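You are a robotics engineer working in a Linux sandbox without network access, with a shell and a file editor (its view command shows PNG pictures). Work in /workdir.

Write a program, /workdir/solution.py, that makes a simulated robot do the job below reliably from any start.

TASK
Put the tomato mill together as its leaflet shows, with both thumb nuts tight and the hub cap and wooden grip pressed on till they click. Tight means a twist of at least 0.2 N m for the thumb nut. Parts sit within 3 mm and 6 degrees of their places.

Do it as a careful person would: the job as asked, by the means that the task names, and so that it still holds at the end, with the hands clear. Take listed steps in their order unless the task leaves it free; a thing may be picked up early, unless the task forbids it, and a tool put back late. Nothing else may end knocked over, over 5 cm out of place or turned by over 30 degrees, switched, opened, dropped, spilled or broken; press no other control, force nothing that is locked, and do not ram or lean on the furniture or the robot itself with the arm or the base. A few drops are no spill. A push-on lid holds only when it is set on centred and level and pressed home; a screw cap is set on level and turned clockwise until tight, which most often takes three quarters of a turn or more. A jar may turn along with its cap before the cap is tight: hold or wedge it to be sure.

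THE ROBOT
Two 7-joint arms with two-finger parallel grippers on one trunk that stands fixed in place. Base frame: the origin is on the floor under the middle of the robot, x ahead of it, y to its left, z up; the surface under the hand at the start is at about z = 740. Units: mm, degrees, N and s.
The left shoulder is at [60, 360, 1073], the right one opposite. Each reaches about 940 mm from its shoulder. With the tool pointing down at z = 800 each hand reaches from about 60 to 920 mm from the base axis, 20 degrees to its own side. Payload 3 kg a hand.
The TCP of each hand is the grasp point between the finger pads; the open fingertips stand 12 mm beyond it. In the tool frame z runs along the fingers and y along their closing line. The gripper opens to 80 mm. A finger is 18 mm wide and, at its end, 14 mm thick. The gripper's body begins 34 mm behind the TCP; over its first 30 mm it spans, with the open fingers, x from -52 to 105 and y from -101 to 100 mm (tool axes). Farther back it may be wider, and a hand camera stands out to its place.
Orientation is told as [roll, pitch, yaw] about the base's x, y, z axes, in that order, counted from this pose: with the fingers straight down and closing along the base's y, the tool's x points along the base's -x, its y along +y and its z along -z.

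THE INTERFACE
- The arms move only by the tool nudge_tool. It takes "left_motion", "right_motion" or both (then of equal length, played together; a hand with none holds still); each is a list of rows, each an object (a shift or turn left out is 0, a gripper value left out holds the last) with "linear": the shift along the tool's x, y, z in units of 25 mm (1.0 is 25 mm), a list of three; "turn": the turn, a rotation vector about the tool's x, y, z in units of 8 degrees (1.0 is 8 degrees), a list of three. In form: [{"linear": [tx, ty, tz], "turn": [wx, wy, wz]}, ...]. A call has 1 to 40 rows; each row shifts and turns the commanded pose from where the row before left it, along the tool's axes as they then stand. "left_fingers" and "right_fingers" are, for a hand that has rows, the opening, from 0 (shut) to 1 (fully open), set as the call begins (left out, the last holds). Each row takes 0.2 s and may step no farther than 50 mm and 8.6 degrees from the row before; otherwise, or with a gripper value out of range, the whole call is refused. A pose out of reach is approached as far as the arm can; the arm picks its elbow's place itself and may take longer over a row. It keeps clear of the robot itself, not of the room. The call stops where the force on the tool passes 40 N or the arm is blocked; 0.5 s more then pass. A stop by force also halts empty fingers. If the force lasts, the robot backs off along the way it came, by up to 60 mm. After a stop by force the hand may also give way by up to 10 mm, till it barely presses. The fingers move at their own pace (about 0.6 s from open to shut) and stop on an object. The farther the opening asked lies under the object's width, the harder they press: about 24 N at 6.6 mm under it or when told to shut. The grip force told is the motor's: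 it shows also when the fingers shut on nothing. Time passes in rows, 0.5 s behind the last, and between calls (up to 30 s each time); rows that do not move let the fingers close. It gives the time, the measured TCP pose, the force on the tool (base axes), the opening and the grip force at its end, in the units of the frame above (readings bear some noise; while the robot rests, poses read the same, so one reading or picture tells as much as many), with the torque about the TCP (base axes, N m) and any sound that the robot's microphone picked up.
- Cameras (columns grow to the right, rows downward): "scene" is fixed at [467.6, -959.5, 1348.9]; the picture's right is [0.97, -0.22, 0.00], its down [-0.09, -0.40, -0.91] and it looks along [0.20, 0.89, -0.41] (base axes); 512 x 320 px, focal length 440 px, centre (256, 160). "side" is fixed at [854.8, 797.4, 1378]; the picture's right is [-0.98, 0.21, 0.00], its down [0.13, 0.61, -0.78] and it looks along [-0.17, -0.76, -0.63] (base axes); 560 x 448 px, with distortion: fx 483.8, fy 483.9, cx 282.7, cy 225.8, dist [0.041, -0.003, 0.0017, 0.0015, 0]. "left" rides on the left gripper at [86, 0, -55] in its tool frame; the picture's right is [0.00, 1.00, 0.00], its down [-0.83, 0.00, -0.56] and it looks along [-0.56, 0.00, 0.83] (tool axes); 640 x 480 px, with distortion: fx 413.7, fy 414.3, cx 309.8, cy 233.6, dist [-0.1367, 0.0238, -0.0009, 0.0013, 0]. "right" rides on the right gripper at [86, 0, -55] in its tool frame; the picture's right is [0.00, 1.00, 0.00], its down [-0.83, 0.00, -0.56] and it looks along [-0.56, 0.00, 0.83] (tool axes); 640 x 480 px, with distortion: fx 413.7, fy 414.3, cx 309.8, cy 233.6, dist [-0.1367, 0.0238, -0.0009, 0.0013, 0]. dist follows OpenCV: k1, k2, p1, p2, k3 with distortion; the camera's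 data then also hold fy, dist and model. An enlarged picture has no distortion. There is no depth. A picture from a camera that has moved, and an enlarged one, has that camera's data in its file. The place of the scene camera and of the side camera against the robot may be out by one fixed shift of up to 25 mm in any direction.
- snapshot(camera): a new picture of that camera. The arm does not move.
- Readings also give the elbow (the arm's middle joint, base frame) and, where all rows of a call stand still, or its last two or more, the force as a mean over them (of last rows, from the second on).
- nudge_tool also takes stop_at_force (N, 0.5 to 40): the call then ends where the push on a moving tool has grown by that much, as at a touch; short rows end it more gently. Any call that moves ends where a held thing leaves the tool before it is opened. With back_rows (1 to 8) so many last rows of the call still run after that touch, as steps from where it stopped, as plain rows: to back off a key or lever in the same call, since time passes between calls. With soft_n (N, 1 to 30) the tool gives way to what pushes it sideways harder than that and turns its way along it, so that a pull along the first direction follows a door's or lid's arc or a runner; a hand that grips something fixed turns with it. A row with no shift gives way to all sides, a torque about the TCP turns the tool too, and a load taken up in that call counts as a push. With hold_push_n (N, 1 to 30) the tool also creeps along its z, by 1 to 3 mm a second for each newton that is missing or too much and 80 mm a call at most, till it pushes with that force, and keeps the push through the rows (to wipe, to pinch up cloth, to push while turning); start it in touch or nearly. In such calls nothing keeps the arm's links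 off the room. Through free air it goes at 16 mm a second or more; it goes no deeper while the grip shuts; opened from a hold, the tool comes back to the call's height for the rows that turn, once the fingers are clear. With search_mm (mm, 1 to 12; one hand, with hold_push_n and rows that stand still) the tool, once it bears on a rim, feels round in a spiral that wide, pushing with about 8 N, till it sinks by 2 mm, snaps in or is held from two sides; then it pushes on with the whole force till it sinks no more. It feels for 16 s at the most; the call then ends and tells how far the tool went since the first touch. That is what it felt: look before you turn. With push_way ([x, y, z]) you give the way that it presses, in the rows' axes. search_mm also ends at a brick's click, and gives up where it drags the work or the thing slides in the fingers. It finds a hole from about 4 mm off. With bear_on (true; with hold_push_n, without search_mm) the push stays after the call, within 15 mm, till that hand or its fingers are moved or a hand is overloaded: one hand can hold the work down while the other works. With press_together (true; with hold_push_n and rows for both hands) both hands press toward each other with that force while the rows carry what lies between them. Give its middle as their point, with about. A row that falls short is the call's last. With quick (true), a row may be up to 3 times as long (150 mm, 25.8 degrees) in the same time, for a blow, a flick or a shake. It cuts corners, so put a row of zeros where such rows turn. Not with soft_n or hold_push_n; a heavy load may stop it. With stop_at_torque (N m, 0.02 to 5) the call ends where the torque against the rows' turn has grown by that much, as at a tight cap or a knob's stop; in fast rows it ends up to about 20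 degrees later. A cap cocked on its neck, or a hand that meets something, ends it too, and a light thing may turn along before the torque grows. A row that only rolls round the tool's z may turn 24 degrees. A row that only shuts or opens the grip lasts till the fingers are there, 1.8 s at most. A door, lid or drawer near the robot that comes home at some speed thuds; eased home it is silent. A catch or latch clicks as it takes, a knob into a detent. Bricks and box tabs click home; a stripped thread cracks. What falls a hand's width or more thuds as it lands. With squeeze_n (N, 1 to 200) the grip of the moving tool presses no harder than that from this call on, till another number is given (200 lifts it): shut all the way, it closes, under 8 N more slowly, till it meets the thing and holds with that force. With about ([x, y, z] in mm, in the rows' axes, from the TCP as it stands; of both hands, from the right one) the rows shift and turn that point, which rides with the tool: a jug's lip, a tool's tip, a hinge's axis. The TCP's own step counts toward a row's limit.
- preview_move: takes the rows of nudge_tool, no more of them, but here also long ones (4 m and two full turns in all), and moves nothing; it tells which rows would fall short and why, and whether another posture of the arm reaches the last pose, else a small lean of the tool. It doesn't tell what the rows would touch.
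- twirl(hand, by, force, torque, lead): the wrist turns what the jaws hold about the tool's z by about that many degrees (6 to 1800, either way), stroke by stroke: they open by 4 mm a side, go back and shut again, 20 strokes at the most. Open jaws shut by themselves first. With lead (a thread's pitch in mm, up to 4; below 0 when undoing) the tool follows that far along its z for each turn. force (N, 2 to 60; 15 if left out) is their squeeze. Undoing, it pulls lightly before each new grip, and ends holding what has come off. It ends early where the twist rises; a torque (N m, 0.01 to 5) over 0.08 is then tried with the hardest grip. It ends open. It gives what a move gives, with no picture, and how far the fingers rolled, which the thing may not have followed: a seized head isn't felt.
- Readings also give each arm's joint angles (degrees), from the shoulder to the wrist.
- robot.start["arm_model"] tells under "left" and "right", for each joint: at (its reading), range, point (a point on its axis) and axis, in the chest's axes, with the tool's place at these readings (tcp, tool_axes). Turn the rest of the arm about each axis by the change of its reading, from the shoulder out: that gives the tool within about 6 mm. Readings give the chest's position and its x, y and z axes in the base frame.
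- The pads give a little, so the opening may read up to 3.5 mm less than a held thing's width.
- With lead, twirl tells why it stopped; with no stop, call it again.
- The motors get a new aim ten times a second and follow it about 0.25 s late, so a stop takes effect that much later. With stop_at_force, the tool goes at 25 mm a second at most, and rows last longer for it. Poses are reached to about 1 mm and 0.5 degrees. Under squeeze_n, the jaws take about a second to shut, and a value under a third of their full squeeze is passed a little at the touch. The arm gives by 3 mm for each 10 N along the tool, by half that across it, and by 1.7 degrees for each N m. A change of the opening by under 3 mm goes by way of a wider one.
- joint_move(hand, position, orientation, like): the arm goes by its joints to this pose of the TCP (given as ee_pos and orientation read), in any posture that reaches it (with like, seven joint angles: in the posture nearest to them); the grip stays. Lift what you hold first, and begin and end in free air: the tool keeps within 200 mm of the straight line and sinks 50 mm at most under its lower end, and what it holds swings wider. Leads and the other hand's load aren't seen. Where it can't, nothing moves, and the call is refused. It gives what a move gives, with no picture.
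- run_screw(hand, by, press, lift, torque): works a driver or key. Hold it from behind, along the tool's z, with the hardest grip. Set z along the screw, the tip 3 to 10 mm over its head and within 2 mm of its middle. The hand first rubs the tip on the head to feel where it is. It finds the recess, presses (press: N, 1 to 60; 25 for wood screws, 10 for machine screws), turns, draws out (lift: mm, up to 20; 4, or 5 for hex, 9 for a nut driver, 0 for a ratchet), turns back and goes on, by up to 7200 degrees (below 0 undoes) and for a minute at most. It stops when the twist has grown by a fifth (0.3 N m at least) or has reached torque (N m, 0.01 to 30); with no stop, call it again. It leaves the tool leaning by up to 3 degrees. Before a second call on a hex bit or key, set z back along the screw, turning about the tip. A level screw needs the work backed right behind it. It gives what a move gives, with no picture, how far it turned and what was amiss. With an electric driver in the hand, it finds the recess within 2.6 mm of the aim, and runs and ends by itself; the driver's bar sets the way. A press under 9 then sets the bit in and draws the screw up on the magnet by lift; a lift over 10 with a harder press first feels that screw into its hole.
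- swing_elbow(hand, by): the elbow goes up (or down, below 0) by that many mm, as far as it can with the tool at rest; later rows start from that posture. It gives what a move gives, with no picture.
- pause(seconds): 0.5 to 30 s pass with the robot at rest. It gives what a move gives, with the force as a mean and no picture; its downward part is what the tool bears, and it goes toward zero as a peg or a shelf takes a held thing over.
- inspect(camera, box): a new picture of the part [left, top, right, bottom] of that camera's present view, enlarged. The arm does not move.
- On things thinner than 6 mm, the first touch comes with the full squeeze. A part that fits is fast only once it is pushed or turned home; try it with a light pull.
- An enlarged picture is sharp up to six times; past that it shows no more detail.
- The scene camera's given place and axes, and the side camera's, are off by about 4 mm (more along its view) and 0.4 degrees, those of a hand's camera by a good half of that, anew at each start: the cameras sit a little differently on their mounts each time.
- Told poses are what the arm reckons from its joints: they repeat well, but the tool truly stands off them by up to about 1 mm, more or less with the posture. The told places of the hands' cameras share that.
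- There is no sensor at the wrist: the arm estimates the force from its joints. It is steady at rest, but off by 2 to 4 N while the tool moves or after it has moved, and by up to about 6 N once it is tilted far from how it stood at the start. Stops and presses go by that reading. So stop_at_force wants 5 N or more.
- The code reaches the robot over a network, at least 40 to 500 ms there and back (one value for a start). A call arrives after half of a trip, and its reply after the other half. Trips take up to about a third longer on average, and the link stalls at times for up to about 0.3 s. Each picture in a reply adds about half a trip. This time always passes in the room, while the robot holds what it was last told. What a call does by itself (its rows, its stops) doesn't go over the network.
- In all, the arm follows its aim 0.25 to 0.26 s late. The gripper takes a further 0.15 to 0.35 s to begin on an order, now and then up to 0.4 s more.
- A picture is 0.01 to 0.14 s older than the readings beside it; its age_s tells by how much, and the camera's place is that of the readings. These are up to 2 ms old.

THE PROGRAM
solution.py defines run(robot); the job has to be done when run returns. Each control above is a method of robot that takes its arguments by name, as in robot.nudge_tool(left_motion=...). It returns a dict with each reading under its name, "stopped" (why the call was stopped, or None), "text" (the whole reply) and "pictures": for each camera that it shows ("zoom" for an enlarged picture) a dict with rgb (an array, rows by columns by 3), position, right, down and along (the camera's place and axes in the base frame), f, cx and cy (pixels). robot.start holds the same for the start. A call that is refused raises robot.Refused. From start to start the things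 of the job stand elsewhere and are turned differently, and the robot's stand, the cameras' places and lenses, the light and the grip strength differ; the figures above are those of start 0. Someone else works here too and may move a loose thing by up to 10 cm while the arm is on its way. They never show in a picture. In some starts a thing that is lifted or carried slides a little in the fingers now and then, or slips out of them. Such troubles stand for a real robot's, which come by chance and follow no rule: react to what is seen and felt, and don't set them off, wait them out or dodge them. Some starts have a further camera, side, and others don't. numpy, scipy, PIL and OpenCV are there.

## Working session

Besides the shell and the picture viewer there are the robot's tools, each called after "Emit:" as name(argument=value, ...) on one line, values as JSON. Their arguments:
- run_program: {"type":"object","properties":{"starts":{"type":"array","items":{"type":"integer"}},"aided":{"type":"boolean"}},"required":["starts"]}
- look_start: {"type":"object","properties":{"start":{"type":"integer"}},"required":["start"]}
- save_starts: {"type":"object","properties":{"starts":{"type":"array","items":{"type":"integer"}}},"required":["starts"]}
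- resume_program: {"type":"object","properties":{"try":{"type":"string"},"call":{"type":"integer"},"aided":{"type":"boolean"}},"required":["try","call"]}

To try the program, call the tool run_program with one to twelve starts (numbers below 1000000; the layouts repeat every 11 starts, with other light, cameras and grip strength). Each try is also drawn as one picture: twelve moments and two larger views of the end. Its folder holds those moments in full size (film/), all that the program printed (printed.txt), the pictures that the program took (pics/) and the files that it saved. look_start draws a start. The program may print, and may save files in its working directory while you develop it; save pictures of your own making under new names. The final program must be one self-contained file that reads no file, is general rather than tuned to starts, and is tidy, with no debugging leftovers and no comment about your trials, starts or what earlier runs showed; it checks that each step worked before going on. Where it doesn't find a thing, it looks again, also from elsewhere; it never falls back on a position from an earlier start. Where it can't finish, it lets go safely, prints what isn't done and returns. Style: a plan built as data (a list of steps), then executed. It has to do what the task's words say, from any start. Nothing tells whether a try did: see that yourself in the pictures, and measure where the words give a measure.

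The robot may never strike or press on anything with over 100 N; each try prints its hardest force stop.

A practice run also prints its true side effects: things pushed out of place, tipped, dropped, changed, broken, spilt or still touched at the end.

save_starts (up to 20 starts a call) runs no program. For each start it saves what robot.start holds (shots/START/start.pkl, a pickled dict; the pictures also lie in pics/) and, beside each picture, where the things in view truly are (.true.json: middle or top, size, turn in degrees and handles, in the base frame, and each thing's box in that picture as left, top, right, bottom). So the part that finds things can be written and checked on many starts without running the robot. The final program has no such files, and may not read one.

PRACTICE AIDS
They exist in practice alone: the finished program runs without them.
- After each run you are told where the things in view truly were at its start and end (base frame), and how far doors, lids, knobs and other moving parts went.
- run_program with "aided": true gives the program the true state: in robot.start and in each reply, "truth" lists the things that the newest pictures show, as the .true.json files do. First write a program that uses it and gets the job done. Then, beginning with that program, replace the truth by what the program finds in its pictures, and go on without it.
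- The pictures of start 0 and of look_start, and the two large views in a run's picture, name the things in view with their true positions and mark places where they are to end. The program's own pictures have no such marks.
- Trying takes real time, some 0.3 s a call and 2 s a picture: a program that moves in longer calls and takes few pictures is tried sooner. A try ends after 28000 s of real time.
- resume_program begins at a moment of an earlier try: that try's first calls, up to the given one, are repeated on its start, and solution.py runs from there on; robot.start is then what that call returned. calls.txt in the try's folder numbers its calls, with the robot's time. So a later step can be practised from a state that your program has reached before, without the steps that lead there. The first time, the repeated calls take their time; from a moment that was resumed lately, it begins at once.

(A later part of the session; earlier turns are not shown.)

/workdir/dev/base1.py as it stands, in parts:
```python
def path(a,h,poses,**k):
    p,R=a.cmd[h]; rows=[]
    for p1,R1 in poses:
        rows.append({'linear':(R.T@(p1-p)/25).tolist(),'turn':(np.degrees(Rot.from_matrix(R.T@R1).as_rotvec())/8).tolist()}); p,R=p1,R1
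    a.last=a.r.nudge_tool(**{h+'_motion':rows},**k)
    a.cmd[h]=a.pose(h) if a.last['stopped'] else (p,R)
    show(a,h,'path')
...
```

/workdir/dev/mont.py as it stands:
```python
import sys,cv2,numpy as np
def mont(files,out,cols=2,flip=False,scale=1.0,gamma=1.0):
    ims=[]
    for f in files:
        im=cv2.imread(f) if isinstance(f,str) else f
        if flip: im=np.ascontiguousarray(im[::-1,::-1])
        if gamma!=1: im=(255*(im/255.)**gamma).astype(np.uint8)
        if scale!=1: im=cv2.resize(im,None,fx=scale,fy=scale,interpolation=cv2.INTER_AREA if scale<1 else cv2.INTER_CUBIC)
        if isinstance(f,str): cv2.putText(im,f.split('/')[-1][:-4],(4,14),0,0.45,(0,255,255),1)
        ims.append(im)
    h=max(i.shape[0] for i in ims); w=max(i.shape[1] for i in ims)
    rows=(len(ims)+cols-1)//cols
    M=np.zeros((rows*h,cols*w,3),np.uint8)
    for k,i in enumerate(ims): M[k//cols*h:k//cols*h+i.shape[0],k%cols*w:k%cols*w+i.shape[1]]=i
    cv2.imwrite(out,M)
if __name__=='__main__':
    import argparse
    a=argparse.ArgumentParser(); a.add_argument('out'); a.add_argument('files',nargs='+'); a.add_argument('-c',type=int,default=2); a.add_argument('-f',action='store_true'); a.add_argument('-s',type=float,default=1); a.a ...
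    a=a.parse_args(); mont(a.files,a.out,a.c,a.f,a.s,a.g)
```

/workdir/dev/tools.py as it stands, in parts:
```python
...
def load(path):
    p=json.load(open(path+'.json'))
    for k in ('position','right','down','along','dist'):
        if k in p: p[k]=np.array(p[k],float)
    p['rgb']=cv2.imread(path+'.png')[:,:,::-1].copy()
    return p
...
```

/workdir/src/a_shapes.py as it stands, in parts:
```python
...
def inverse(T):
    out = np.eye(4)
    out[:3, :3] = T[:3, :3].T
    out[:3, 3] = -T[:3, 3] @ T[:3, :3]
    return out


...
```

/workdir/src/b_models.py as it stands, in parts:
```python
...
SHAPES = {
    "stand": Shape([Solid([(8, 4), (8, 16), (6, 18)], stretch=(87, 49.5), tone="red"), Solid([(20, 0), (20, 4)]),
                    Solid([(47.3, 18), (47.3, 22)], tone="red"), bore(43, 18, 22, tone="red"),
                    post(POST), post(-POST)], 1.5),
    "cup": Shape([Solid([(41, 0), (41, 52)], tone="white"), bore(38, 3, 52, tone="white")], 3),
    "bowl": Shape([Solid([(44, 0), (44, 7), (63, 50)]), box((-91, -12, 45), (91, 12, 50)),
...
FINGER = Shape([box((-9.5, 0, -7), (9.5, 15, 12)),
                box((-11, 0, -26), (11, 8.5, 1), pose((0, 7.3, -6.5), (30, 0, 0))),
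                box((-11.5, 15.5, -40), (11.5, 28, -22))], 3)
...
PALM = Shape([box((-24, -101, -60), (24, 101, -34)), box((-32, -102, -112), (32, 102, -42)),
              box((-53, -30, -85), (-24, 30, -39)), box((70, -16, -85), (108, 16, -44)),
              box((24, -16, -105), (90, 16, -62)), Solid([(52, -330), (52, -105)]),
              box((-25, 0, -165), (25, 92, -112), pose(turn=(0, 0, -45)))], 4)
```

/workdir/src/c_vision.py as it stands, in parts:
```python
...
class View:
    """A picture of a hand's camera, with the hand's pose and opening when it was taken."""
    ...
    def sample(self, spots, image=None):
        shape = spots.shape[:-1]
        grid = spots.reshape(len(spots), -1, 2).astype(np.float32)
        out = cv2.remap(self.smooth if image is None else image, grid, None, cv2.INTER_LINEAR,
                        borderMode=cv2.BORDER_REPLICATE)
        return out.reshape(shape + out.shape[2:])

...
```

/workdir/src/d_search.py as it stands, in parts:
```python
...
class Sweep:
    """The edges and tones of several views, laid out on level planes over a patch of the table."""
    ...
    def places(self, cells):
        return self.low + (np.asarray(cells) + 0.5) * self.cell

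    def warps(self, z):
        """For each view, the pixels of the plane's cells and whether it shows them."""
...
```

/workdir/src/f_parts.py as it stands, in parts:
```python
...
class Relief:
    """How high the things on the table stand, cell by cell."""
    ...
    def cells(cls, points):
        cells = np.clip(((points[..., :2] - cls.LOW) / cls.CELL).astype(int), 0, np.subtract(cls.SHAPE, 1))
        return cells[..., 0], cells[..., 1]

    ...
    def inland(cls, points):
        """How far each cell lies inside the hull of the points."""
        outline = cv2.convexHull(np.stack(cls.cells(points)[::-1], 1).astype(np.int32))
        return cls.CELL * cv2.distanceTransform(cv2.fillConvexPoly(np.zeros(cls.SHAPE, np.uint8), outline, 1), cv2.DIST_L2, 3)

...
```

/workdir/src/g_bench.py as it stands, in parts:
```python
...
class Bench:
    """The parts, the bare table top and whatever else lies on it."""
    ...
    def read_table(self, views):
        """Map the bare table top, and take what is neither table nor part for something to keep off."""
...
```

Emit:
run_program(starts=[1,4,7], aided=true)

```text
start 1: the program ran to its end; ended at 56 s after 21 calls; force stops 0; side effects: none; picture: runs/017_start1/film.png
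truly, at the start (base frame, mm): mill stand middle [819.0, 120.0, 828.0], turned -83.0 degrees; catch cup middle [683.0, 332.0, 766.0], turned -67.0 degrees; mill bowl middle [839.0, 340.0, 765.0], turned -89.0 degrees; sieve disc middle [891.0, -71.0, 750.0], turned -90.0 degrees; paddle spindle middle [764.0, -62.0, 791.0], turned -78.0 degrees; steel spring middle [795.0, -175.0, 760.0], turned -118.0 degrees; bridge bar middle [709.0, 152.0, 746.0], turned -89.0 degrees; spacer sleeve middle [656.0, 250.0, 751.0], turned -107.0 degrees; spacer sleeve middle [666.0, 122.0, 751.0], turned -105.0 degrees; crank arm middle [674.0, -63.0, 754.0], turned -121.0 degrees; thumb nut middle [637.0, 75.0, 747.0], turned -11.0 degrees; thumb nut middle [693.0, 15.0, 747.0], turned -19.0 degrees; hub cap middle [600.0, -73.0, 747.0], turned -52.0 degrees; wooden grip middle [881.0, -151.0, 758.0], turned -123.0 degrees; drying rod middle [810.0, -222.0, 758.0], turned -90.0 degrees; drying rod middle [810.0, -249.0, 758.0], turned -90.0 degrees
truly, at the end (base frame, mm): mill stand middle [819.0, 120.0, 828.0], turned -83.0 degrees; catch cup middle [683.0, 332.0, 766.0], turned -67.0 degrees; mill bowl middle [839.0, 340.0, 765.0], turned -89.0 degrees; sieve disc middle [891.0, -71.0, 750.0], turned -90.0 degrees; paddle spindle middle [764.0, -62.0, 791.0], turned -78.0 degrees; steel spring middle [795.0, -175.0, 760.0], turned -118.0 degrees; bridge bar middle [709.0, 152.0, 746.0], turned -89.0 degrees; spacer sleeve middle [656.0, 250.0, 751.0], turned -107.0 degrees; spacer sleeve middle [666.0, 122.0, 751.0], turned -105.0 degrees; crank arm middle [674.0, -63.0, 754.0], turned -121.0 degrees; thumb nut middle [637.0, 75.0, 747.0], turned -11.0 degrees; thumb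 nut middle [693.0, 15.0, 747.0], turned -19.0 degrees; hub cap middle [600.0, -73.0, 747.0], turned -52.0 degrees; wooden grip middle [881.0, -151.0, 758.0], turned -123.0 degrees; notched rail middle [650.0, -530.0, 751.0], turned -90.0 degrees
stand: the stand can't be slid nearer
stand: the stand can't be slid nearer
Not done: stand, cup, bowl, sieve, spindle, sleeve, sleeve, spring, bridge, nut, nut, crank, cap, grip
sim time 56, calls 21, cpu 21

start 4: the program ran to its end; ended at 516 s after 271 calls; force stops 0; side effects: none; picture: runs/017_start4/film.png
truly, at the start (base frame, mm): mill stand middle [814.0, 118.0, 828.0], turned -99.0 degrees; catch cup middle [671.0, 270.0, 766.0], turned -94.0 degrees; mill bowl middle [871.0, 346.0, 765.0], turned -85.0 degrees; sieve disc middle [867.0, -64.0, 750.0], turned -86.0 degrees; paddle spindle middle [763.0, -85.0, 791.0], turned -97.0 degrees; steel spring middle [811.0, -169.0, 760.0], turned -75.0 degrees; bridge bar middle [694.0, 91.0, 746.0], turned -94.0 degrees; spacer sleeve middle [571.0, 131.0, 751.0], turned -90.0 degrees; spacer sleeve middle [629.0, 166.0, 751.0], turned -69.0 degrees; crank arm middle [662.0, -79.0, 754.0], turned -88.0 degrees; thumb nut middle [606.0, 67.0, 747.0], turned 23.0 degrees; thumb nut middle [632.0, -13.0, 747.0], turned -6.0 degrees; hub cap middle [657.0, -160.0, 747.0], turned -59.0 degrees; wooden grip middle [880.0, -153.0, 758.0], turned -72.0 degrees; drying rod middle [810.0, -222.0, 758.0], turned -90.0 degrees; drying rod middle [810.0, -249.0, 758.0], turned -90.0 degrees
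truly, at the end (base frame, mm): mill stand middle [786.0, 126.0, 828.0], turned -97.0 degrees; catch cup middle [786.0, 127.0, 784.0], turned -102.0 degrees; mill bowl middle [787.0, 127.0, 843.0], turned -97.0 degrees; sieve disc middle [788.0, 127.0, 831.0], turned -162.0 degrees; paddle spindle middle [786.0, 130.0, 875.0], turned -96.0 degrees; steel spring middle [811.0, -169.0, 760.0], turned -75.0 degrees; bridge bar middle [589.0, -130.0, 746.0], turned -94.0 degrees; spacer sleeve middle [571.0, 131.0, 751.0], turned -90.0 degrees; spacer sleeve middle [776.0, 49.0, 879.0], turned -155.0 degrees; crank arm middle [662.0, -79.0, 754.0], turned -88.0 degrees; thumb nut middle [606.0, 67.0, 747.0], turned 23.0 degrees; thumb nut middle [632.0, -13.0, 747.0], turned -6.0 degrees; hub cap middle [657.0, -160.0, 747.0], turned -59.0 degrees; wooden grip middle [880.0, -153.0, 758.0], turned -72.0 degrees; notched rail middle [650.0, -530.0, 751.0], turned -90.0 degrees
sleeve: neither hand can get at the sleeve
sleeve: neither hand can get at the sleeve
Not done: sleeve, spring, bridge, nut, nut, crank, cap, grip
sim time 516, calls 271, cpu 58

start 7: the program ran to its end; ended at 205 s after 111 calls; force stops 0; side effects: none; picture: runs/017_start7/film.png
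truly, at the start (base frame, mm): mill stand middle [826.0, 114.0, 828.0], turned -84.0 degrees; catch cup middle [662.0, 305.0, 766.0], turned -108.0 degrees; mill bowl middle [846.0, 342.0, 765.0], turned -97.0 degrees; sieve disc middle [884.0, -65.0, 750.0], turned -84.0 degrees; paddle spindle middle [764.0, -82.0, 791.0], turned -106.0 degrees; steel spring middle [783.0, -172.0, 760.0], turned -76.0 degrees; bridge bar middle [693.0, 101.0, 746.0], turned -84.0 degrees; spacer sleeve middle [621.0, 206.0, 751.0], turned -126.0 degrees; spacer sleeve middle [617.0, 140.0, 751.0], turned -59.0 degrees; crank arm middle [685.0, -42.0, 754.0], turned -95.0 degrees; thumb nut middle [622.0, 63.0, 747.0], turned 7.0 degrees; thumb nut middle [616.0, 7.0, 747.0], turned -4.0 degrees; hub cap middle [634.0, -83.0, 747.0], turned -55.0 degrees; wooden grip middle [851.0, -160.0, 758.0], turned -73.0 degrees; drying rod middle [810.0, -303.0, 758.0], turned -90.0 degrees; drying rod middle [810.0, -330.0, 758.0], turned -90.0 degrees
truly, at the end (base frame, mm): mill stand middle [767.0, 121.0, 828.0], turned -84.0 degrees; catch cup middle [767.0, 121.0, 784.0], turned -118.0 degrees; mill bowl middle [767.0, 122.0, 843.0], turned -84.0 degrees; sieve disc middle [884.0, -65.0, 750.0], turned -84.0 degrees; paddle spindle middle [764.0, -82.0, 791.0], turned -106.0 degrees; steel spring middle [783.0, -172.0, 760.0], turned -76.0 degrees; bridge bar middle [600.0, -137.0, 746.0], turned -84.0 degrees; spacer sleeve middle [621.0, 206.0, 751.0], turned -126.0 degrees; spacer sleeve middle [617.0, 140.0, 751.0], turned -59.0 degrees; crank arm middle [685.0, -42.0, 754.0], turned -95.0 degrees; thumb nut middle [622.0, 63.0, 747.0], turned 7.0 degrees; thumb nut middle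 [616.0, 7.0, 747.0], turned -4.0 degrees; hub cap middle [634.0, -83.0, 747.0], turned -55.0 degrees; wooden grip middle [851.0, -160.0, 758.0], turned -73.0 degrees; notched rail middle [650.0, -530.0, 751.0], turned -90.0 degrees
sieve: neither hand can get at the sieve
sieve: neither hand can get at the sieve
Not done: sieve, spindle, sleeve, sleeve, spring, bridge, nut, nut, crank, cap, grip
sim time 205, calls 111, cpu 31
```

```bash
cd /workdir; cut -c1-215 runs/017_start4/log.txt | sed -n '1,175p'
```

```text
   0.0 #0 > carry_out stand
   2.1 #1  . r 7 {'right_fingers': 1.0} (459.7,-339.8,1102.6) (0.1,-0.1,0.1) F (0.9,-0.1,0.4) w 80.0  
   2.1 #1  > survey
   3.8 #2   . l 4 {'left_fingers': 1.0} (639.9,299.6,1040.1) (-0.2,8.1,-0.2) F (-1.3,-0.4,2.6) w 80.0  
   6.5 #4   . l 6 {'left_fingers': 1.0} (640.2,130.2,1040.0) (0.3,8.2,0.1) F (1.1,1.2,1.3) w 80.0  
  10.3 #6   . l 8 {'left_fingers': 1.0} (460.6,339.1,1102.6) (-0.2,0.0,0.1) F (1.0,1.0,1.1) w 80.0  
  13.3 #7   . r 10 {'right_fingers': 1.0} (640.0,-19.6,1038.5) (-0.2,8.4,0.1) F (-0.3,-0.5,1.6) w 80.0  
  16.0 #9   . r 6 {'right_fingers': 1.0} (640.2,-190.3,1041.2) (0.2,8.0,-0.2) F (2.8,0.0,1.4) w 80.0  
  16.0 #10   search stand [1, 2, 3, 4] (814.1,119.0,828.0) y-99 t0
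  16.0 #10   search bridge [1, 2, 3, 4] (695.3,92.2,746.0) y86 t0
  16.0 #10   search bowl [1, 2, 3, 4] (872.1,345.6,765.0) y95 t0
  16.0 #10   search cup [1, 2, 3, 4] (671.5,271.9,766.0) y0 t0
  16.0 #10   search spindle [1, 2, 3, 4] (762.4,-91.3,791.0) y24 t0
  16.0 #10   search sieve [1, 2, 3, 4] (868.4,-61.3,750.5) y0 t0
  16.0 #10   search crank [1, 2, 3, 4] (662.1,-76.1,754.0) y-87 t0
  16.0 #10   search grip [1, 2, 3, 4] (880.7,-151.3,758.0) y0 t0
  16.0 #10   search nut [1, 2, 3, 4] (631.9,-11.9,747.0) y-0 t0
  16.0 #10   search nut [1, 2, 3, 4] (606.2,68.0,747.0) y0 t0
  16.0 #10   search sleeve [1, 2, 3, 4] (571.6,132.2,751.0) y-0 t0
  16.0 #10   search sleeve [1, 2, 3, 4] (628.5,167.6,751.0) y-0 t0
  16.0 #10   search cap [1, 2, 3, 4] (657.9,-159.3,747.0) y-0 t0
  16.0 #10   search spring [1, 2, 3, 4] (812.2,-167.5,760.3) y0 t0
  16.0 #11  > pick bridge left
  38.7 #12   . r 7 {'right_fingers': 1.0} (459.9,-339.4,1102.3) (0.3,-0.1,0.1) F (0.4,0.0,1.2) w 80.0  
  43.3 #13   . l 13 {'left_fingers': 0.53} (695.5,104.6,955.7) (-0.2,0.0,-93.7) F (1.9,0.1,0.4) w 42.0  
  45.8 #15   . l 4  (696.8,104.3,799.4) (-0.2,0.0,-93.7) F (-1.9,0.2,1.8) w 42.0  
  45.8 #16   fit12 refit look_close bridge ['l6'] e0.78 c0.64 s0.97 d (-0.1,-2.7,0.2) (-0.0,0.0,0.1) mid (695.1,89.5,746.2) y86.2 t0.0 TRUE (694,91,746) y-94.0 t0 z(740,752)
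  48.0 #17   . l 3  (695.8,102.0,779.8) (0.2,-0.3,-94.2) F (-2.3,-1.9,0.7) w 42.0  
  49.4 #18   . l 2 {'stop_at_force': 9} (696.2,102.2,772.5) (0.1,0.2,-93.7) F (-1.1,0.8,1.3) w 42.0  
  51.1 #19   . l 4 {'stop_at_force': 9} (695.7,101.9,753.6) (0.1,0.2,-93.7) F (-1.2,1.8,2.6) w 42.0  
  53.0 #20   . l 3 {'left_fingers': 0.0} (695.7,102.0,753.8) (0.1,0.2,-93.7) F (-1.1,1.1,1.9) w 27.8  
  54.2 #21   . l 2  (696.2,101.8,767.5) (0.1,0.2,-93.7) F (-0.6,1.2,-1.6) w 27.8  
  54.2 #22   fit13 see_held  bridge ['l7'] e0.83 c0.69 s0.80 d (0.0,0.2,0.7) (-0.4,0.0,-0.1) mid (695.5,90.1,760.2) y86.2 t0.2 TRUE (695,91,760) y-94.0 t0 z(754,766)
  54.2 #22   fit14 see_held  bridge ['l7'] e0.83 c0.69 s0.80 d (0.0,0.2,5.7) (-0.4,0.0,-0.1) mid (695.5,90.1,760.1) y86.2 t0.2 TRUE (695,91,760) y-94.0 t0 z(754,766)
  54.2 #22   fit15 see_held  bridge ['l7'] e0.33 c0.68 s0.86 d (-0.0,-0.4,5.5) (-0.5,0.0,1.1) mid (695.4,89.5,755.0) y87.4 t0.3 TRUE (695,91,760) y-94.0 t0 z(754,766)
  54.2 #22  > set_down left 
  59.7 #23   . l 19  (590.3,-119.3,780.7) (0.1,0.2,-93.8) F (1.5,-0.3,-1.1) w 27.8  
  61.5 #24   . l 1  (591.1,-118.9,765.0) (0.1,0.2,-93.7) F (0.1,-0.1,0.2) w 27.8  
  64.0 #25   . l 9 {'stop_at_force': 6} (591.5,-119.8,755.0) (0.2,-0.1,-93.8) F (-1.3,1.2,1.4) w 27.8 STOP stopped in row 8 (left hand): the force on the tool changed by as much as was asked; the commanded pose now 
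  65.0 #26   . l 1 {'stop_at_force': 20} (591.0,-119.3,755.6) (0.2,0.0,-93.8) F (-1.4,1.1,-1.6) w 27.8  
  65.0 #26   > let_go left
  66.6 #27    . l 2 {'left_fingers': 0.53} (591.0,-119.4,755.7) (0.2,0.0,-93.8) F (-1.5,1.4,-0.1) w 41.9  
  68.5 #28    . l 5  (591.6,-119.0,800.1) (0.2,0.0,-93.8) F (-0.2,-0.2,-1.2) w 41.9  
  68.5 #28  > drag  
  70.3 #29   . l 4  (591.6,-118.6,955.0) (0.1,0.0,-93.8) F (-1.0,1.3,0.8) w 41.9  
  76.0 #30   . l 22 {'left_fingers': 0.28} (772.7,131.6,955.5) (-0.1,0.2,72.3) F (-0.7,-1.6,0.1) w 21.8  
  78.2 #32   . l 3  (771.0,133.1,831.3) (-0.1,0.1,72.1) F (0.6,0.6,-0.5) w 21.8  
  78.2 #33   fit20 refit look_close stand ['l9'] e0.59 c0.92 s0.74 d (1.4,0.1,0.2) (0.0,-0.0,0.0) mid (815.5,119.2,828.2) y-99.4 t0.0 TRUE (814,118,828) y-99.0 t0 z(740,916)
  80.7 #34   . l 5  (772.7,133.2,780.7) (-0.1,0.1,72.1) F (-0.2,-0.8,1.2) w 21.8  
  82.9 #35   . l 8 {'stop_at_force': 6} (772.6,132.7,771.0) (-0.1,0.1,72.1) F (-0.9,-1.4,2.3) w 21.8 STOP stopped in row 7 (left hand): the force on the tool changed by as much as was asked; the commanded pose now l
  83.9 #36   . l 1 {'stop_at_force': 20} (772.7,132.6,772.4) (-0.1,0.1,72.1) F (-0.7,-0.3,0.9) w 21.8  
  85.8 #37   . l 3 {'left_fingers': 0.0} (772.6,132.6,772.2) (-0.1,0.1,71.5) F (-0.4,-0.2,1.9) w 4.0  
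  88.3 #38   . l 8 {'stop_at_force': 25} (748.7,139.7,773.5) (-0.8,0.0,72.1) F (14.1,-7.4,0.9) w 3.9  
  90.4 #39   . l 2 {'left_fingers': 0.28} (748.8,139.7,773.5) (-0.7,0.0,72.0) F (0.9,-2.2,0.7) w 21.8  
  92.0 #40   . l 4  (745.0,140.8,831.9) (0.0,-0.3,72.5) F (-0.3,0.7,-0.7) w 21.8  
  93.6 #41   . l 4  (744.8,140.9,955.4) (0.0,-0.3,72.5) F (0.3,0.7,1.0) w 21.8  
  93.6 #42   fit21 refit drag stand ['l10'] e0.66 c0.85 s0.89 d (-0.1,-0.3,0.0) (0.0,-0.0,1.9) mid (791.7,125.6,828.0) y-97.6 t0.0 TRUE (790,125,828) y-98.0 t0 z(740,916)
  93.6 #42   fit22 refit drag stand ['l10'] e0.66 c0.85 s0.89 d (-0.1,-0.3,0.0) (0.0,-0.0,5.8) mid (791.7,125.6,828.0) y-97.6 t0.0 TRUE (790,125,828) y-98.0 t0 z(740,916)
  93.6 #42   fit23 refit drag stand ['l10'] e0.66 c0.83 s0.89 d (-0.1,-0.3,0.0) (0.0,-0.0,-2.1) mid (791.7,125.6,828.0) y-97.5 t0.0 TRUE (790,125,828) y-98.0 t0 z(740,916)
  93.6 #42  > drag  
  96.0 #43   . l 2 {'left_fingers': 0.28} (748.7,139.9,954.7) (0.2,0.2,71.9) F (-0.1,-0.1,2.4) w 21.8  
  98.2 #45   . l 3  (749.3,138.5,831.4) (-0.2,-0.1,72.4) F (-1.3,0.1,1.5) w 21.8  
  98.2 #46   fit28 refit look_close stand ['l12'] e0.60 c0.89 s0.79 d (0.1,-0.2,0.2) (0.0,-0.0,-0.1) mid (791.8,125.5,828.2) y-97.7 t0.0 TRUE (790,125,828) y-98.0 t0 z(740,916)
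 100.7 #47   . l 5  (748.6,139.9,780.6) (-0.1,0.1,72.0) F (-1.6,-1.7,1.1) w 21.8  
 103.0 #48   . l 8 {'stop_at_force': 6} (748.6,139.7,771.2) (-0.1,0.1,72.0) F (-0.9,-1.0,2.0) w 21.8 STOP stopped in row 7 (left hand): the force on the tool changed by as much as was asked; the commanded pose now l
 104.1 #49   . l 1 {'stop_at_force': 20} (748.9,139.8,772.1) (-0.1,0.1,72.0) F (-0.8,-1.3,1.0) w 21.8  
 106.0 #50   . l 3 {'left_fingers': 0.0} (748.9,139.8,772.0) (-0.1,0.1,71.7) F (-0.1,-1.5,0.6) w 3.8  
 107.2 #51   . l 2 {'stop_at_force': 25} (744.7,141.0,772.1) (-0.6,0.1,71.8) F (13.5,-5.1,0.7) w 3.8  
 109.3 #52   . l 2 {'left_fingers': 0.28} (744.7,141.0,772.1) (-0.6,0.1,71.7) F (0.3,-0.8,1.1) w 21.8  
 110.9 #53   . l 4  (741.5,142.2,831.5) (-0.1,-0.1,72.2) F (1.5,0.9,-1.6) w 21.8  
 112.6 #54   . l 4  (741.1,142.6,955.2) (-0.2,-0.1,72.3) F (1.9,-0.2,1.7) w 21.8  
 112.6 #55   fit29 refit drag stand ['l13'] e0.66 c0.84 s0.89 d (-0.0,-0.2,-0.0) (0.0,-0.0,0.6) mid (787.6,126.9,828.0) y-97.2 t0.0 TRUE (786,126,828) y-97.0 t0 z(740,916)
 112.6 #55   fit30 refit drag stand ['l13'] e0.66 c0.84 s0.89 d (-0.0,-0.2,-0.0) (0.0,-0.0,4.5) mid (787.6,126.9,828.0) y-97.2 t0.0 TRUE (786,126,828) y-97.0 t0 z(740,916)
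 112.6 #55   fit31 refit drag stand ['l13'] e0.66 c0.84 s0.89 d (-0.0,-0.2,-0.0) (0.0,-0.0,-3.4) mid (787.6,126.9,828.0) y-97.2 t0.0 TRUE (786,126,828) y-97.0 t0 z(740,916)
 112.6 #55 > carry_out cup
 112.6 #55  > bring_on cup
 112.6 #55   > pick cup left
 119.2 #56    . l 20 {'left_fingers': 0.21} (634.2,262.4,955.1) (-0.5,0.1,-75.5) F (1.1,0.6,-0.3) w 16.6  
 121.3 #58    . l 3  (633.2,261.4,836.1) (0.1,0.1,-74.8) F (-0.1,-0.2,0.5) w 16.6  
 121.3 #59    fit42 refit look_close cup ['l15'] e0.70 c0.91 s0.91 d (0.3,-2.0,1.0) (-0.0,-0.0,-0.0) mid (671.7,269.9,767.0) y0.0 t0.0 TRUE (671,270,766) y-94.0 t0 z(740,792)
 123.2 #60    . l 3  (633.6,259.4,816.2) (0.2,0.1,-74.8) F (0.0,-0.7,0.2) w 16.6  
 124.6 #61    . l 2 {'stop_at_force': 9} (633.9,259.3,807.8) (0.1,0.1,-74.8) F (0.7,-0.9,0.5) w 16.6  
 126.3 #62    . l 4 {'stop_at_force': 9} (634.1,259.4,789.4) (0.1,0.1,-74.8) F (-0.2,0.2,1.2) w 16.6  
 128.1 #63    . l 3 {'left_fingers': 0.0} (634.2,259.4,789.6) (0.1,0.1,-75.3) F (-0.3,-0.1,1.9) w 4.0  
 129.3 #64    . l 2  (633.4,259.2,803.5) (0.0,0.1,-75.3) F (0.2,-0.6,-0.7) w 4.0  
 129.3 #65    fit43 see_held  cup ['l16'] e0.71 c0.78 s0.59 d (-0.2,-0.9,1.5) (-0.4,-0.5,-0.0) mid (671.2,268.5,781.0) y-0.3 t0.5 TRUE (670,269,780) y-95.0 t0 z(754,806)
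 129.3 #65    fit44 see_held  cup ['l16'] e0.52 c0.79 s0.59 d (0.2,-0.7,5.0) (0.4,-0.1,-0.0) mid (671.8,268.4,779.5) y-0.3 t0.5 TRUE (670,269,780) y-95.0 t0 z(754,806)
 129.3 #65    fit45 see_held  cup ['l16'] e0.19 c0.76 s0.71 d (-0.6,-0.0,-0.9) (0.6,-0.3,-0.0) mid (670.9,268.9,768.6) y-0.3 t0.8 TRUE (670,269,780) y-95.0 t0 z(754,806)
 134.2 #66   . l 16  (749.2,121.9,838.3) (-0.3,0.4,-82.1) F (-1.1,-0.1,0.0) w 4.0  
 135.5 #67   . l 2  (749.4,122.1,824.6) (-0.3,0.4,-82.1) F (0.8,0.4,0.6) w 4.0  
 135.5 #67   > watch cup cup
 138.7 #68    . r 11 {'right_fingers': 1.0} (577.5,22.0,954.9) (0.3,-39.8,26.8) F (0.1,-0.5,0.1) w 80.0  
 140.3 #69    . r 2  (578.1,22.0,886.1) (0.0,-40.0,27.1) F (-0.8,1.1,-1.4) w 80.0  
 140.3 #69   > line_up cup 
 140.3 #71    fit46 see_held  cup ['l17'] e0.70 c0.63 s0.60 d (-0.2,-0.1,0.0) (-0.1,0.1,0.0) mid (787.7,127.3,801.4) y-7.0 t0.2 TRUE (787,127,800) y-102.0 t1 z(774,827)
 140.3 #71    fit47 see_held  cup ['l17'] e0.70 c0.63 s0.60 d (-0.1,-0.1,5.0) (-0.1,0.1,0.0) mid (787.7,127.3,801.3) y-7.0 t0.2 TRUE (787,127,800) y-102.0 t1 z(774,827)
 140.3 #71    fit48 see_held  cup ['l17'] e0.26 c0.60 s0.76 d (-0.4,0.9,-3.2) (0.3,-0.3,-0.0) mid (787.3,128.1,788.2) y-7.0 t0.4 TRUE (787,127,800) y-102.0 t1 z(774,827)
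 140.3 #71    fit49 views_of  stand ['l17'] e0.65 c0.64 s0.23 d (-0.3,-0.5,-0.1) (-0.0,0.0,0.0) mid (787.3,126.4,827.9) y-97.2 t0.0 TRUE (786,126,828) y-97.0 t0 z(740,916)
 140.3 #71    fit50 views_of  stand~ ['l17'] e0.68 c0.62 s0.20 d (0.0,0.0,0.0) (0.0,0.0,0.1) mid (787.3,126.4,828.0) y-97.1 t0.0 TRUE (786,126,828) y-97.0 t0 z(740,916)
 140.3 #71    fit51 views_of  stand ['r18'] e0.52 c0.39 s0.79 d (-0.2,1.1,0.7) (0.0,0.0,0.2) mid (787.1,127.5,828.7) y-97.0 t0.0 TRUE (786,126,828) y-97.0 t0 z(740,916)
 140.3 #71    fit52 views_of  stand~ ['r18'] e0.53 c0.22 s0.82 d (0.1,0.1,-0.1) (0.0,-0.0,0.0) mid (787.3,126.5,827.9) y-97.2 t0.0 TRUE (786,126,828) y-97.0 t0 z(740,916)
 140.3 #71    fit53 line_up  cup ['l17', 'r18'] e0.65 c0.60 s0.60 d (-0.1,-0.1,-0.1) (-0.0,0.1,0.0) mid (787.7,127.2,801.3) y-7.0 t0.3 TRUE (787,127,800) y-102.0 t1 z(774,827)
 140.3 #71   > gap cup  
 140.3 #71    < gap (17.5,0.8)
 143.3 #72   . l 2  (749.2,122.2,817.8) (-0.3,0.4,-82.1) F (-1.2,0.3,0.1) w 4.0  
 144.5 #73   . l 2  (748.6,121.7,814.9) (0.0,0.7,-82.5) F (0.2,0.0,-1.6) w 4.0  
 144.5 #73   > lower cup 
 146.7 #74    . l 6 {'stop_at_force': 6} (749.2,121.3,807.8) (0.1,0.6,-82.1) F (0.2,2.2,1.7) w 4.0 STOP stopped in row 6 (left hand): the force on the tool changed by as much as was asked; the commanded pose now li 
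 146.7 #74    < lower (1.1)
 146.7 #74   > line_up cup 
 146.7 #76    fit54 see_held  cup ['l19'] e0.71 c0.61 s0.60 d (-0.1,0.3,0.2) (0.1,-0.0,-0.0) mid (787.6,126.5,785.6) y-7.1 t0.3 TRUE (787,126,784) y-102.0 t0 z(758,811)
 146.7 #76    fit55 see_held  cup ['l19'] e0.71 c0.61 s0.60 d (-0.1,0.3,5.2) (0.1,-0.0,-0.0) mid (787.7,126.5,785.5) y-7.1 t0.3 TRUE (787,126,784) y-102.0 t0 z(758,811)
 146.7 #76    fit56 see_held  cup ['l19'] e0.27 c0.50 s0.45 d (-0.1,0.2,-1.3) (-0.8,-0.4,-0.0) mid (787.4,126.8,774.0) y-7.1 t1.0 TRUE (787,126,784) y-102.0 t0 z(758,811)
 146.7 #76    fit57 views_of  stand ['l19'] e0.64 c0.65 s0.26 d (-0.2,-0.4,-0.0) (0.0,0.0,-0.1) mid (787.1,126.0,828.0) y-97.3 t0.0 TRUE (786,126,828) y-97.0 t0 z(740,916)
 146.7 #76    fit58 views_of  stand~ ['l19'] e0.63 c0.60 s0.13 d (0.1,0.1,0.1) (0.0,0.0,0.1) mid (787.2,126.1,828.1) y-97.2 t0.0 TRUE (786,126,828) y-97.0 t0 z(740,916)
 146.7 #76    fit59 views_of  stand ['r20'] e0.50 c0.60 s0.41 d (-0.9,1.3,1.3) (0.0,0.0,0.1) mid (786.2,127.2,829.3) y-97.2 t0.0 TRUE (786,126,828) y-97.0 t0 z(740,916)
 146.7 #76    fit60 views_of  stand~ ['r20'] e0.49 c0.60 s0.20 d (0.2,0.0,-0.1) (0.0,-0.0,0.0) mid (787.2,126.0,827.9) y-97.3 t0.0 TRUE (786,126,828) y-97.0 t0 z(740,916)
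 146.7 #76    fit61 line_up  cup ['l19', 'r20'] e0.61 c0.50 s0.59 d (0.1,-0.3,-0.3) (-0.0,-0.0,-0.0) mid (787.7,126.2,785.2) y-7.1 t0.4 TRUE (787,126,784) y-102.0 t0 z(758,811)
 146.7 #76   > gap cup  
 146.7 #76    < gap (1.5,0.8)
 146.7 #76  > let_go left
 149.9 #77   . l 2 {'left_fingers': 0.21} (748.5,122.0,807.9) (0.1,0.6,-82.0) F (0.5,1.3,2.5) w 17.1  
 151.7 #78   . l 5  (748.5,121.4,852.5) (0.0,0.6,-82.0) F (0.1,0.3,0.1) w 17.1  
 151.7 #78  > confirm cup cup 
 151.7 #80   fit62 views_of  stand ['l21'] e0.65 c0.56 s0.25 d (-0.1,0.5,-0.1) (0.0,0.0,0.1) mid (787.0,126.5,827.9) y-97.2 t0.0 TRUE (786,126,828) y-97.0 t0 z(740,916)
 151.7 #80   fit63 views_of  stand~ ['l21'] e0.68 c0.51 s0.15 d (-0.1,-0.0,0.1) (0.0,0.0,0.0) mid (786.9,126.4,828.1) y-97.2 t0.0 TRUE (786,126,828) y-97.0 t0 z(740,916)
 151.7 #80   fit64 views_of  stand ['r22'] e0.51 c0.59 s0.42 d (-0.6,0.9,1.0) (0.0,0.0,0.1) mid (786.5,127.3,829.0) y-97.1 t0.0 TRUE (786,126,828) y-97.0 t0 z(740,916)
 151.7 #80   fit65 views_of  stand~ ['r22'] e0.51 c0.59 s0.18 d (0.2,0.2,-0.2) (0.0,-0.0,0.0) mid (787.2,126.7,827.8) y-97.2 t0.0 TRUE (786,126,828) y-97.0 t0 z(740,916)
 151.7 #80   fit66 confirm  cup ['l21', 'r22'] e0.65 c0.75 s0.92 d (-0.0,1.0,0.9) (-0.4,-0.3,0.0) mid (786.9,127.1,784.9) y-7.3 t0.5 TRUE (786,127,784) y-102.0 t0 z(758,810)
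 151.7 #80   fit67 confirm  cup ['l21', 'r22'] e0.65 c0.75 s0.92 d (-0.1,1.0,-4.0) (-0.4,-0.3,0.0) mid (786.9,127.2,785.0) y-7.3 t0.5 TRUE (786,127,784) y-102.0 t0 z(758,810)
 151.7 #80   > gap cup  
 151.7 #80    < gap (1.3,1.0)
 154.4 #81   . r 2  (577.8,22.4,955.2) (-0.3,-40.0,27.2) F (-0.4,0.7,-1.5) w 80.0  
 157.7 #82   . r 12 {'right_fingers': 1.0} (459.1,-340.9,1102.7) (0.5,-0.2,0.1) F (1.2,-0.9,1.4) w 80.0  
 157.7 #82 > carry_out bowl
 157.7 #82  > bring_on bowl
 157.7 #82   > pick bowl left
 159.3 #83    . l 3  (748.9,122.0,955.5) (0.1,0.6,-82.0) F (-0.7,-0.9,0.8) w 17.1  
 161.5 #84    . l 7 {'left_fingers': 0.23} (809.6,323.0,955.2) (23.9,0.1,-70.0) F (-0.7,-0.6,0.0) w 17.1  
 163.7 #86    . l 3  (810.1,322.1,829.7) (24.0,0.2,-70.0) F (0.9,1.1,0.4) w 17.1  
 163.7 #87    fit70 refit look_close bowl ['l24'] e0.49 c0.95 s0.91 d (0.1,0.2,0.6) (-0.0,-0.0,-0.1) mid (872.3,345.8,765.6) y94.8 t0.0 TRUE (871,346,765) y-85.0 t0 z(740,790)
 165.8 #88    . l 3  (809.2,322.5,810.6) (24.1,-0.2,-70.5) F (-0.2,0.6,-0.6) w 17.1  
 167.0 #89    . l 2 {'stop_at_force': 9} (809.3,322.7,802.5) (24.0,0.0,-70.3) F (-0.5,0.4,-0.6) w 17.1  
 168.6 #90    . l 4 {'stop_at_force': 9} (815.6,326.0,786.0) (24.0,0.0,-70.3) F (0.4,-1.1,0.5) w 17.1  
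 170.5 #91    . l 3 {'left_fingers': 0.0} (815.9,325.8,786.8) (24.2,0.2,-70.5) F (1.7,0.2,1.9) w 3.0  
 172.6 #92    . l 2  (816.5,326.0,800.7) (23.8,0.0,-70.3) F (-1.1,0.4,-2.8) w 3.0  
 172.6 #93    fit71 see_held  bowl ['l25'] e0.72 c0.96 s0.76 d (-2.1,0.4,-0.1) (-1.2,0.4,1.3) mid (870.7,347.0,779.4) y96.0 t1.4 TRUE (870,346,778) y-83.0 t1 z(750,806)
 172.6 #93    fit72 see_held  bowl ['l25'] e0.73 c0.96 s0.76 d (-2.2,0.4,5.0) (-1.2,0.4,1.3) mid (870.6,347.0,779.4) y96.0 t1.4 TRUE (870,346,778) y-83.0 t1 z(750,806)
 172.6 #93    fit73 see_held  bowl ['l25'] e0.24 c0.97 s0.80 d (-0.7,-0.5,1.8) (0.1,1.8,0.3) mid (872.8,345.6,771.2) y95.0 t2.0 TRUE (870,346,778) y-83.0 t1 z(750,806)
 177.5 #94   . l 17  (729.7,118.6,975.6) (24.6,1.1,-83.3) F (0.1,0.5,-1.4) w 3.0  
 179.2 #95   . l 4  (729.5,117.3,928.9) (24.6,1.0,-83.4) F (0.5,0.7,-1.4) w 3.0  
 179.2 #95   > watch bowl bowl
 183.3 #96    . r 16 {'right_fingers': 1.0} (744.8,-23.7,993.1) (0.1,-39.7,75.2) F (1.9,-0.8,-3.6) w 80.0  
 184.3 #97    . r 1  (745.5,-25.8,994.1) (0.1,-39.9,75.0) F (0.6,-1.1,-2.5) w 80.0  
 184.3 #97   > line_up bowl 
 184.3 #99    fit74 see_held  bowl ['l26'] e0.76 c0.90 s0.78 d (-0.3,0.1,0.0) (-0.0,0.2,0.9) mid (786.8,126.0,908.7) y83.7 t0.3 TRUE (787,126,907) y-96.0 t0 z(882,933)
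 184.3 #99    fit75 see_held  bowl ['l26'] e0.75 c0.90 s0.79 d (-0.4,0.1,5.0) (0.0,0.2,0.9) mid (786.7,126.0,908.7) y83.7 t0.3 TRUE (787,126,907) y-96.0 t0 z(882,933)
 184.3 #99    fit76 see_held  bowl ['l26'] e0.19 c0.93 s0.81 d (-0.3,0.4,0.8) (-1.9,-1.2,-0.1) mid (786.1,127.1,899.4) y82.8 t2.1 TRUE (787,126,907) y-96.0 t0 z(882,933)
 184.3 #99    fit77 views_of  stand+ ['l26'] e0.50 c0.60 s0.31 d (-0.2,0.3,0.0) (-0.0,0.0,0.1) mid (786.8,126.7,828.0) y-97.2 t0.0 TRUE (786,126,828) y-97.0 t0 z(740,916)
 184.3 #99    fit78 views_of  stand~ ['l26'] e0.73 c0.86 s0.33 d (0.0,0.4,0.4) (-0.0,0.0,-0.0) mid (786.8,127.1,828.4) y-97.2 t0.0 TRUE (786,126,828) y-97.0 t0 z(740,916)
 184.3 #99    fit79 views_of  stand+ ['r27'] e0.54 c0.67 s0.20 d (-0.6,1.7,-0.2) (-0.0,-0.0,-0.1) mid (786.2,128.5,827.8) y-97.3 t0.0 TRUE (786,126,828) y-97.0 t0 z(740,916)
 184.3 #99    fit80 views_of  stand~ ['r27'] e0.64 c0.87 s0.46 d (-0.2,-0.5,-0.5) (0.0,-0.0,-0.0) mid (786.6,126.2,827.5) y-97.2 t0.0 TRUE (786,126,828) y-97.0 t0 z(740,916)
 184.3 #99    fit81 line_up  bowl ['l26', 'r27'] e0.66 c0.88 s0.78 d (-0.2,-0.2,-0.2) (-0.0,0.1,0.2) mid (786.6,125.8,908.4) y83.9 t0.4 TRUE (787,126,907) y-96.0 t0 z(882,933)
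 184.3 #99   > gap bowl  
 184.3 #99    < gap (65.9,2.2)
 187.1 #100   . l 2  (728.9,118.3,922.9) (24.9,1.0,-84.4) F (-1.5,1.4,-3.5) w 3.0  
 188.3 #101   . l 2  (729.2,119.9,919.8) (24.9,1.0,-84.4) F (-2.4,0.8,-2.9) w 3.0  
 188.3 #101   > lower bowl 
 194.2 #102    . l 30 {'stop_at_force': 6} (729.6,119.9,874.5) (24.9,1.0,-84.4) F (-3.1,1.0,-2.5) w 3.0 STOP stopped in row 25 (left hand): the force on the tool changed by as much as was asked; the commanded pose n
 198.4 #103    . l 17  (729.4,120.0,871.1) (25.2,0.8,-84.5) F (-4.7,-0.9,-2.4) w 3.0  
 200.7 #104    . l 6 {'stop_at_force': 6} (729.7,120.0,863.8) (25.4,0.7,-84.5) F (-2.0,-0.8,-0.4) w 3.0 STOP stopped in row 6 (left hand): the force on the tool changed by as much as was asked; the commanded pose no
 200.7 #104    < lower (0.5)
 200.7 #104   > line_up bowl 
 200.7 #106    fit82 see_held  bowl ['l28'] e0.73 c0.81 s0.75 d (0.2,0.1,0.4) (0.1,-0.3,0.2) mid (787.8,127.6,844.6) y82.8 t0.9 TRUE (787,127,843) y-97.0 t1 z(817,869)
 200.7 #106    fit83 see_held  bowl ['l28'] e0.39 c0.79 s0.76 d (-0.5,-0.0,2.4) (1.1,1.3,-0.6) mid (787.8,127.0,841.6) y82.0 t1.1 TRUE (787,127,843) y-97.0 t1 z(817,869)
```

```bash
cd /workdir; export OMP_NUM_THREADS=1 OPENBLAS_NUM_THREADS=1; ls runs/017_start4/pics | head -14 | tr '\n' ' '; cat > dev/rt.py <<'E'
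exec(open('/workdir/dev/vt.py').read())
SH=dict(SHAPES,FINGER=FINGER,PALM=PALM)
def bodies_of(l): return [(SH[k],T) for k,T in l]
def rundir(r): return glob.glob(f'/workdir/runs/{r}')[0]
def fits_of(r): return pickle.load(open(rundir(r)+'/fits.pkl','rb'))
def view_of(r,d):
    files=sorted(f for f in glob.glob(rundir(r)+'/pics/*.png') if not os.path.basename(f).startswith('000'))
    f=files[d['serial']-1][:-4]; j=json.load(open(f+'.json')); j['rgb']=cv2.imread(f+'.png')[:,:,::-1]
    v=View(j,d['hand'],d['tool'],d['opening'],inverse(d['tool'])@d['camera'],d['grey']); v.blockers=bodies_of(d['blockers']); v.serial=d['serial']; return v
def bench_of(rec):
    b=Bench()
    for p,(k,T,f) in zip(b.parts,rec['parts']): p.pose,p.fitted=T,f
    b.mill=b.stand.pose if b.stand.pose is not None else b.mill
    return b
E
cat > dev/v10.py <<'E'
exec(open('/workdir/dev/rt.py').read())
ims=[]
for r in sys.argv[1:]:
    rec=[f for f in fits_of(r) if f['who']=='search'][0]; views=[view_of(r,d) for d in rec['views']]; b=bench_of(rec); b.read_table(views[:4])
    sweep=Sweep(views,(440,-420),(1020,560),2)
    tot=np.zeros((*sweep.shape,3)); cnt=1e-3
    for view,spots,shown in sweep.warps(0):
        tot+=view.sample(spots)/view.grey*120*shown[...,None]; cnt=cnt+shown
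    im=np.clip(tot/cnt[...,None],0,255).astype(np.uint8)[:,:,::-1].copy()
    P=sweep.places(np.moveaxis(np.indices(sweep.shape),0,-1)); I=b.inland[Relief.cells(P)]; H=Relief(b.clutter).heights[0][Relief.cells(P)]-740
    im[(I>17)&(I<21)]=(0,0,255); im[H>0]=(0,160,0); im[H>20]=(0,255,0)
    ims.append(im[::-1,::-1].copy())
mont(ims,'v/d.png',3)
E
python3 dev/v10.py 017_start1 017_start4 017_start7
```

```text
000_left.json 000_left.png 000_right.json 000_right.png 000_scene.json 000_scene.png 000_side.json 000_side.png 003_left.json 003_left.png 006_left.json 006_left.png 010_right.json 010_right.png 
```

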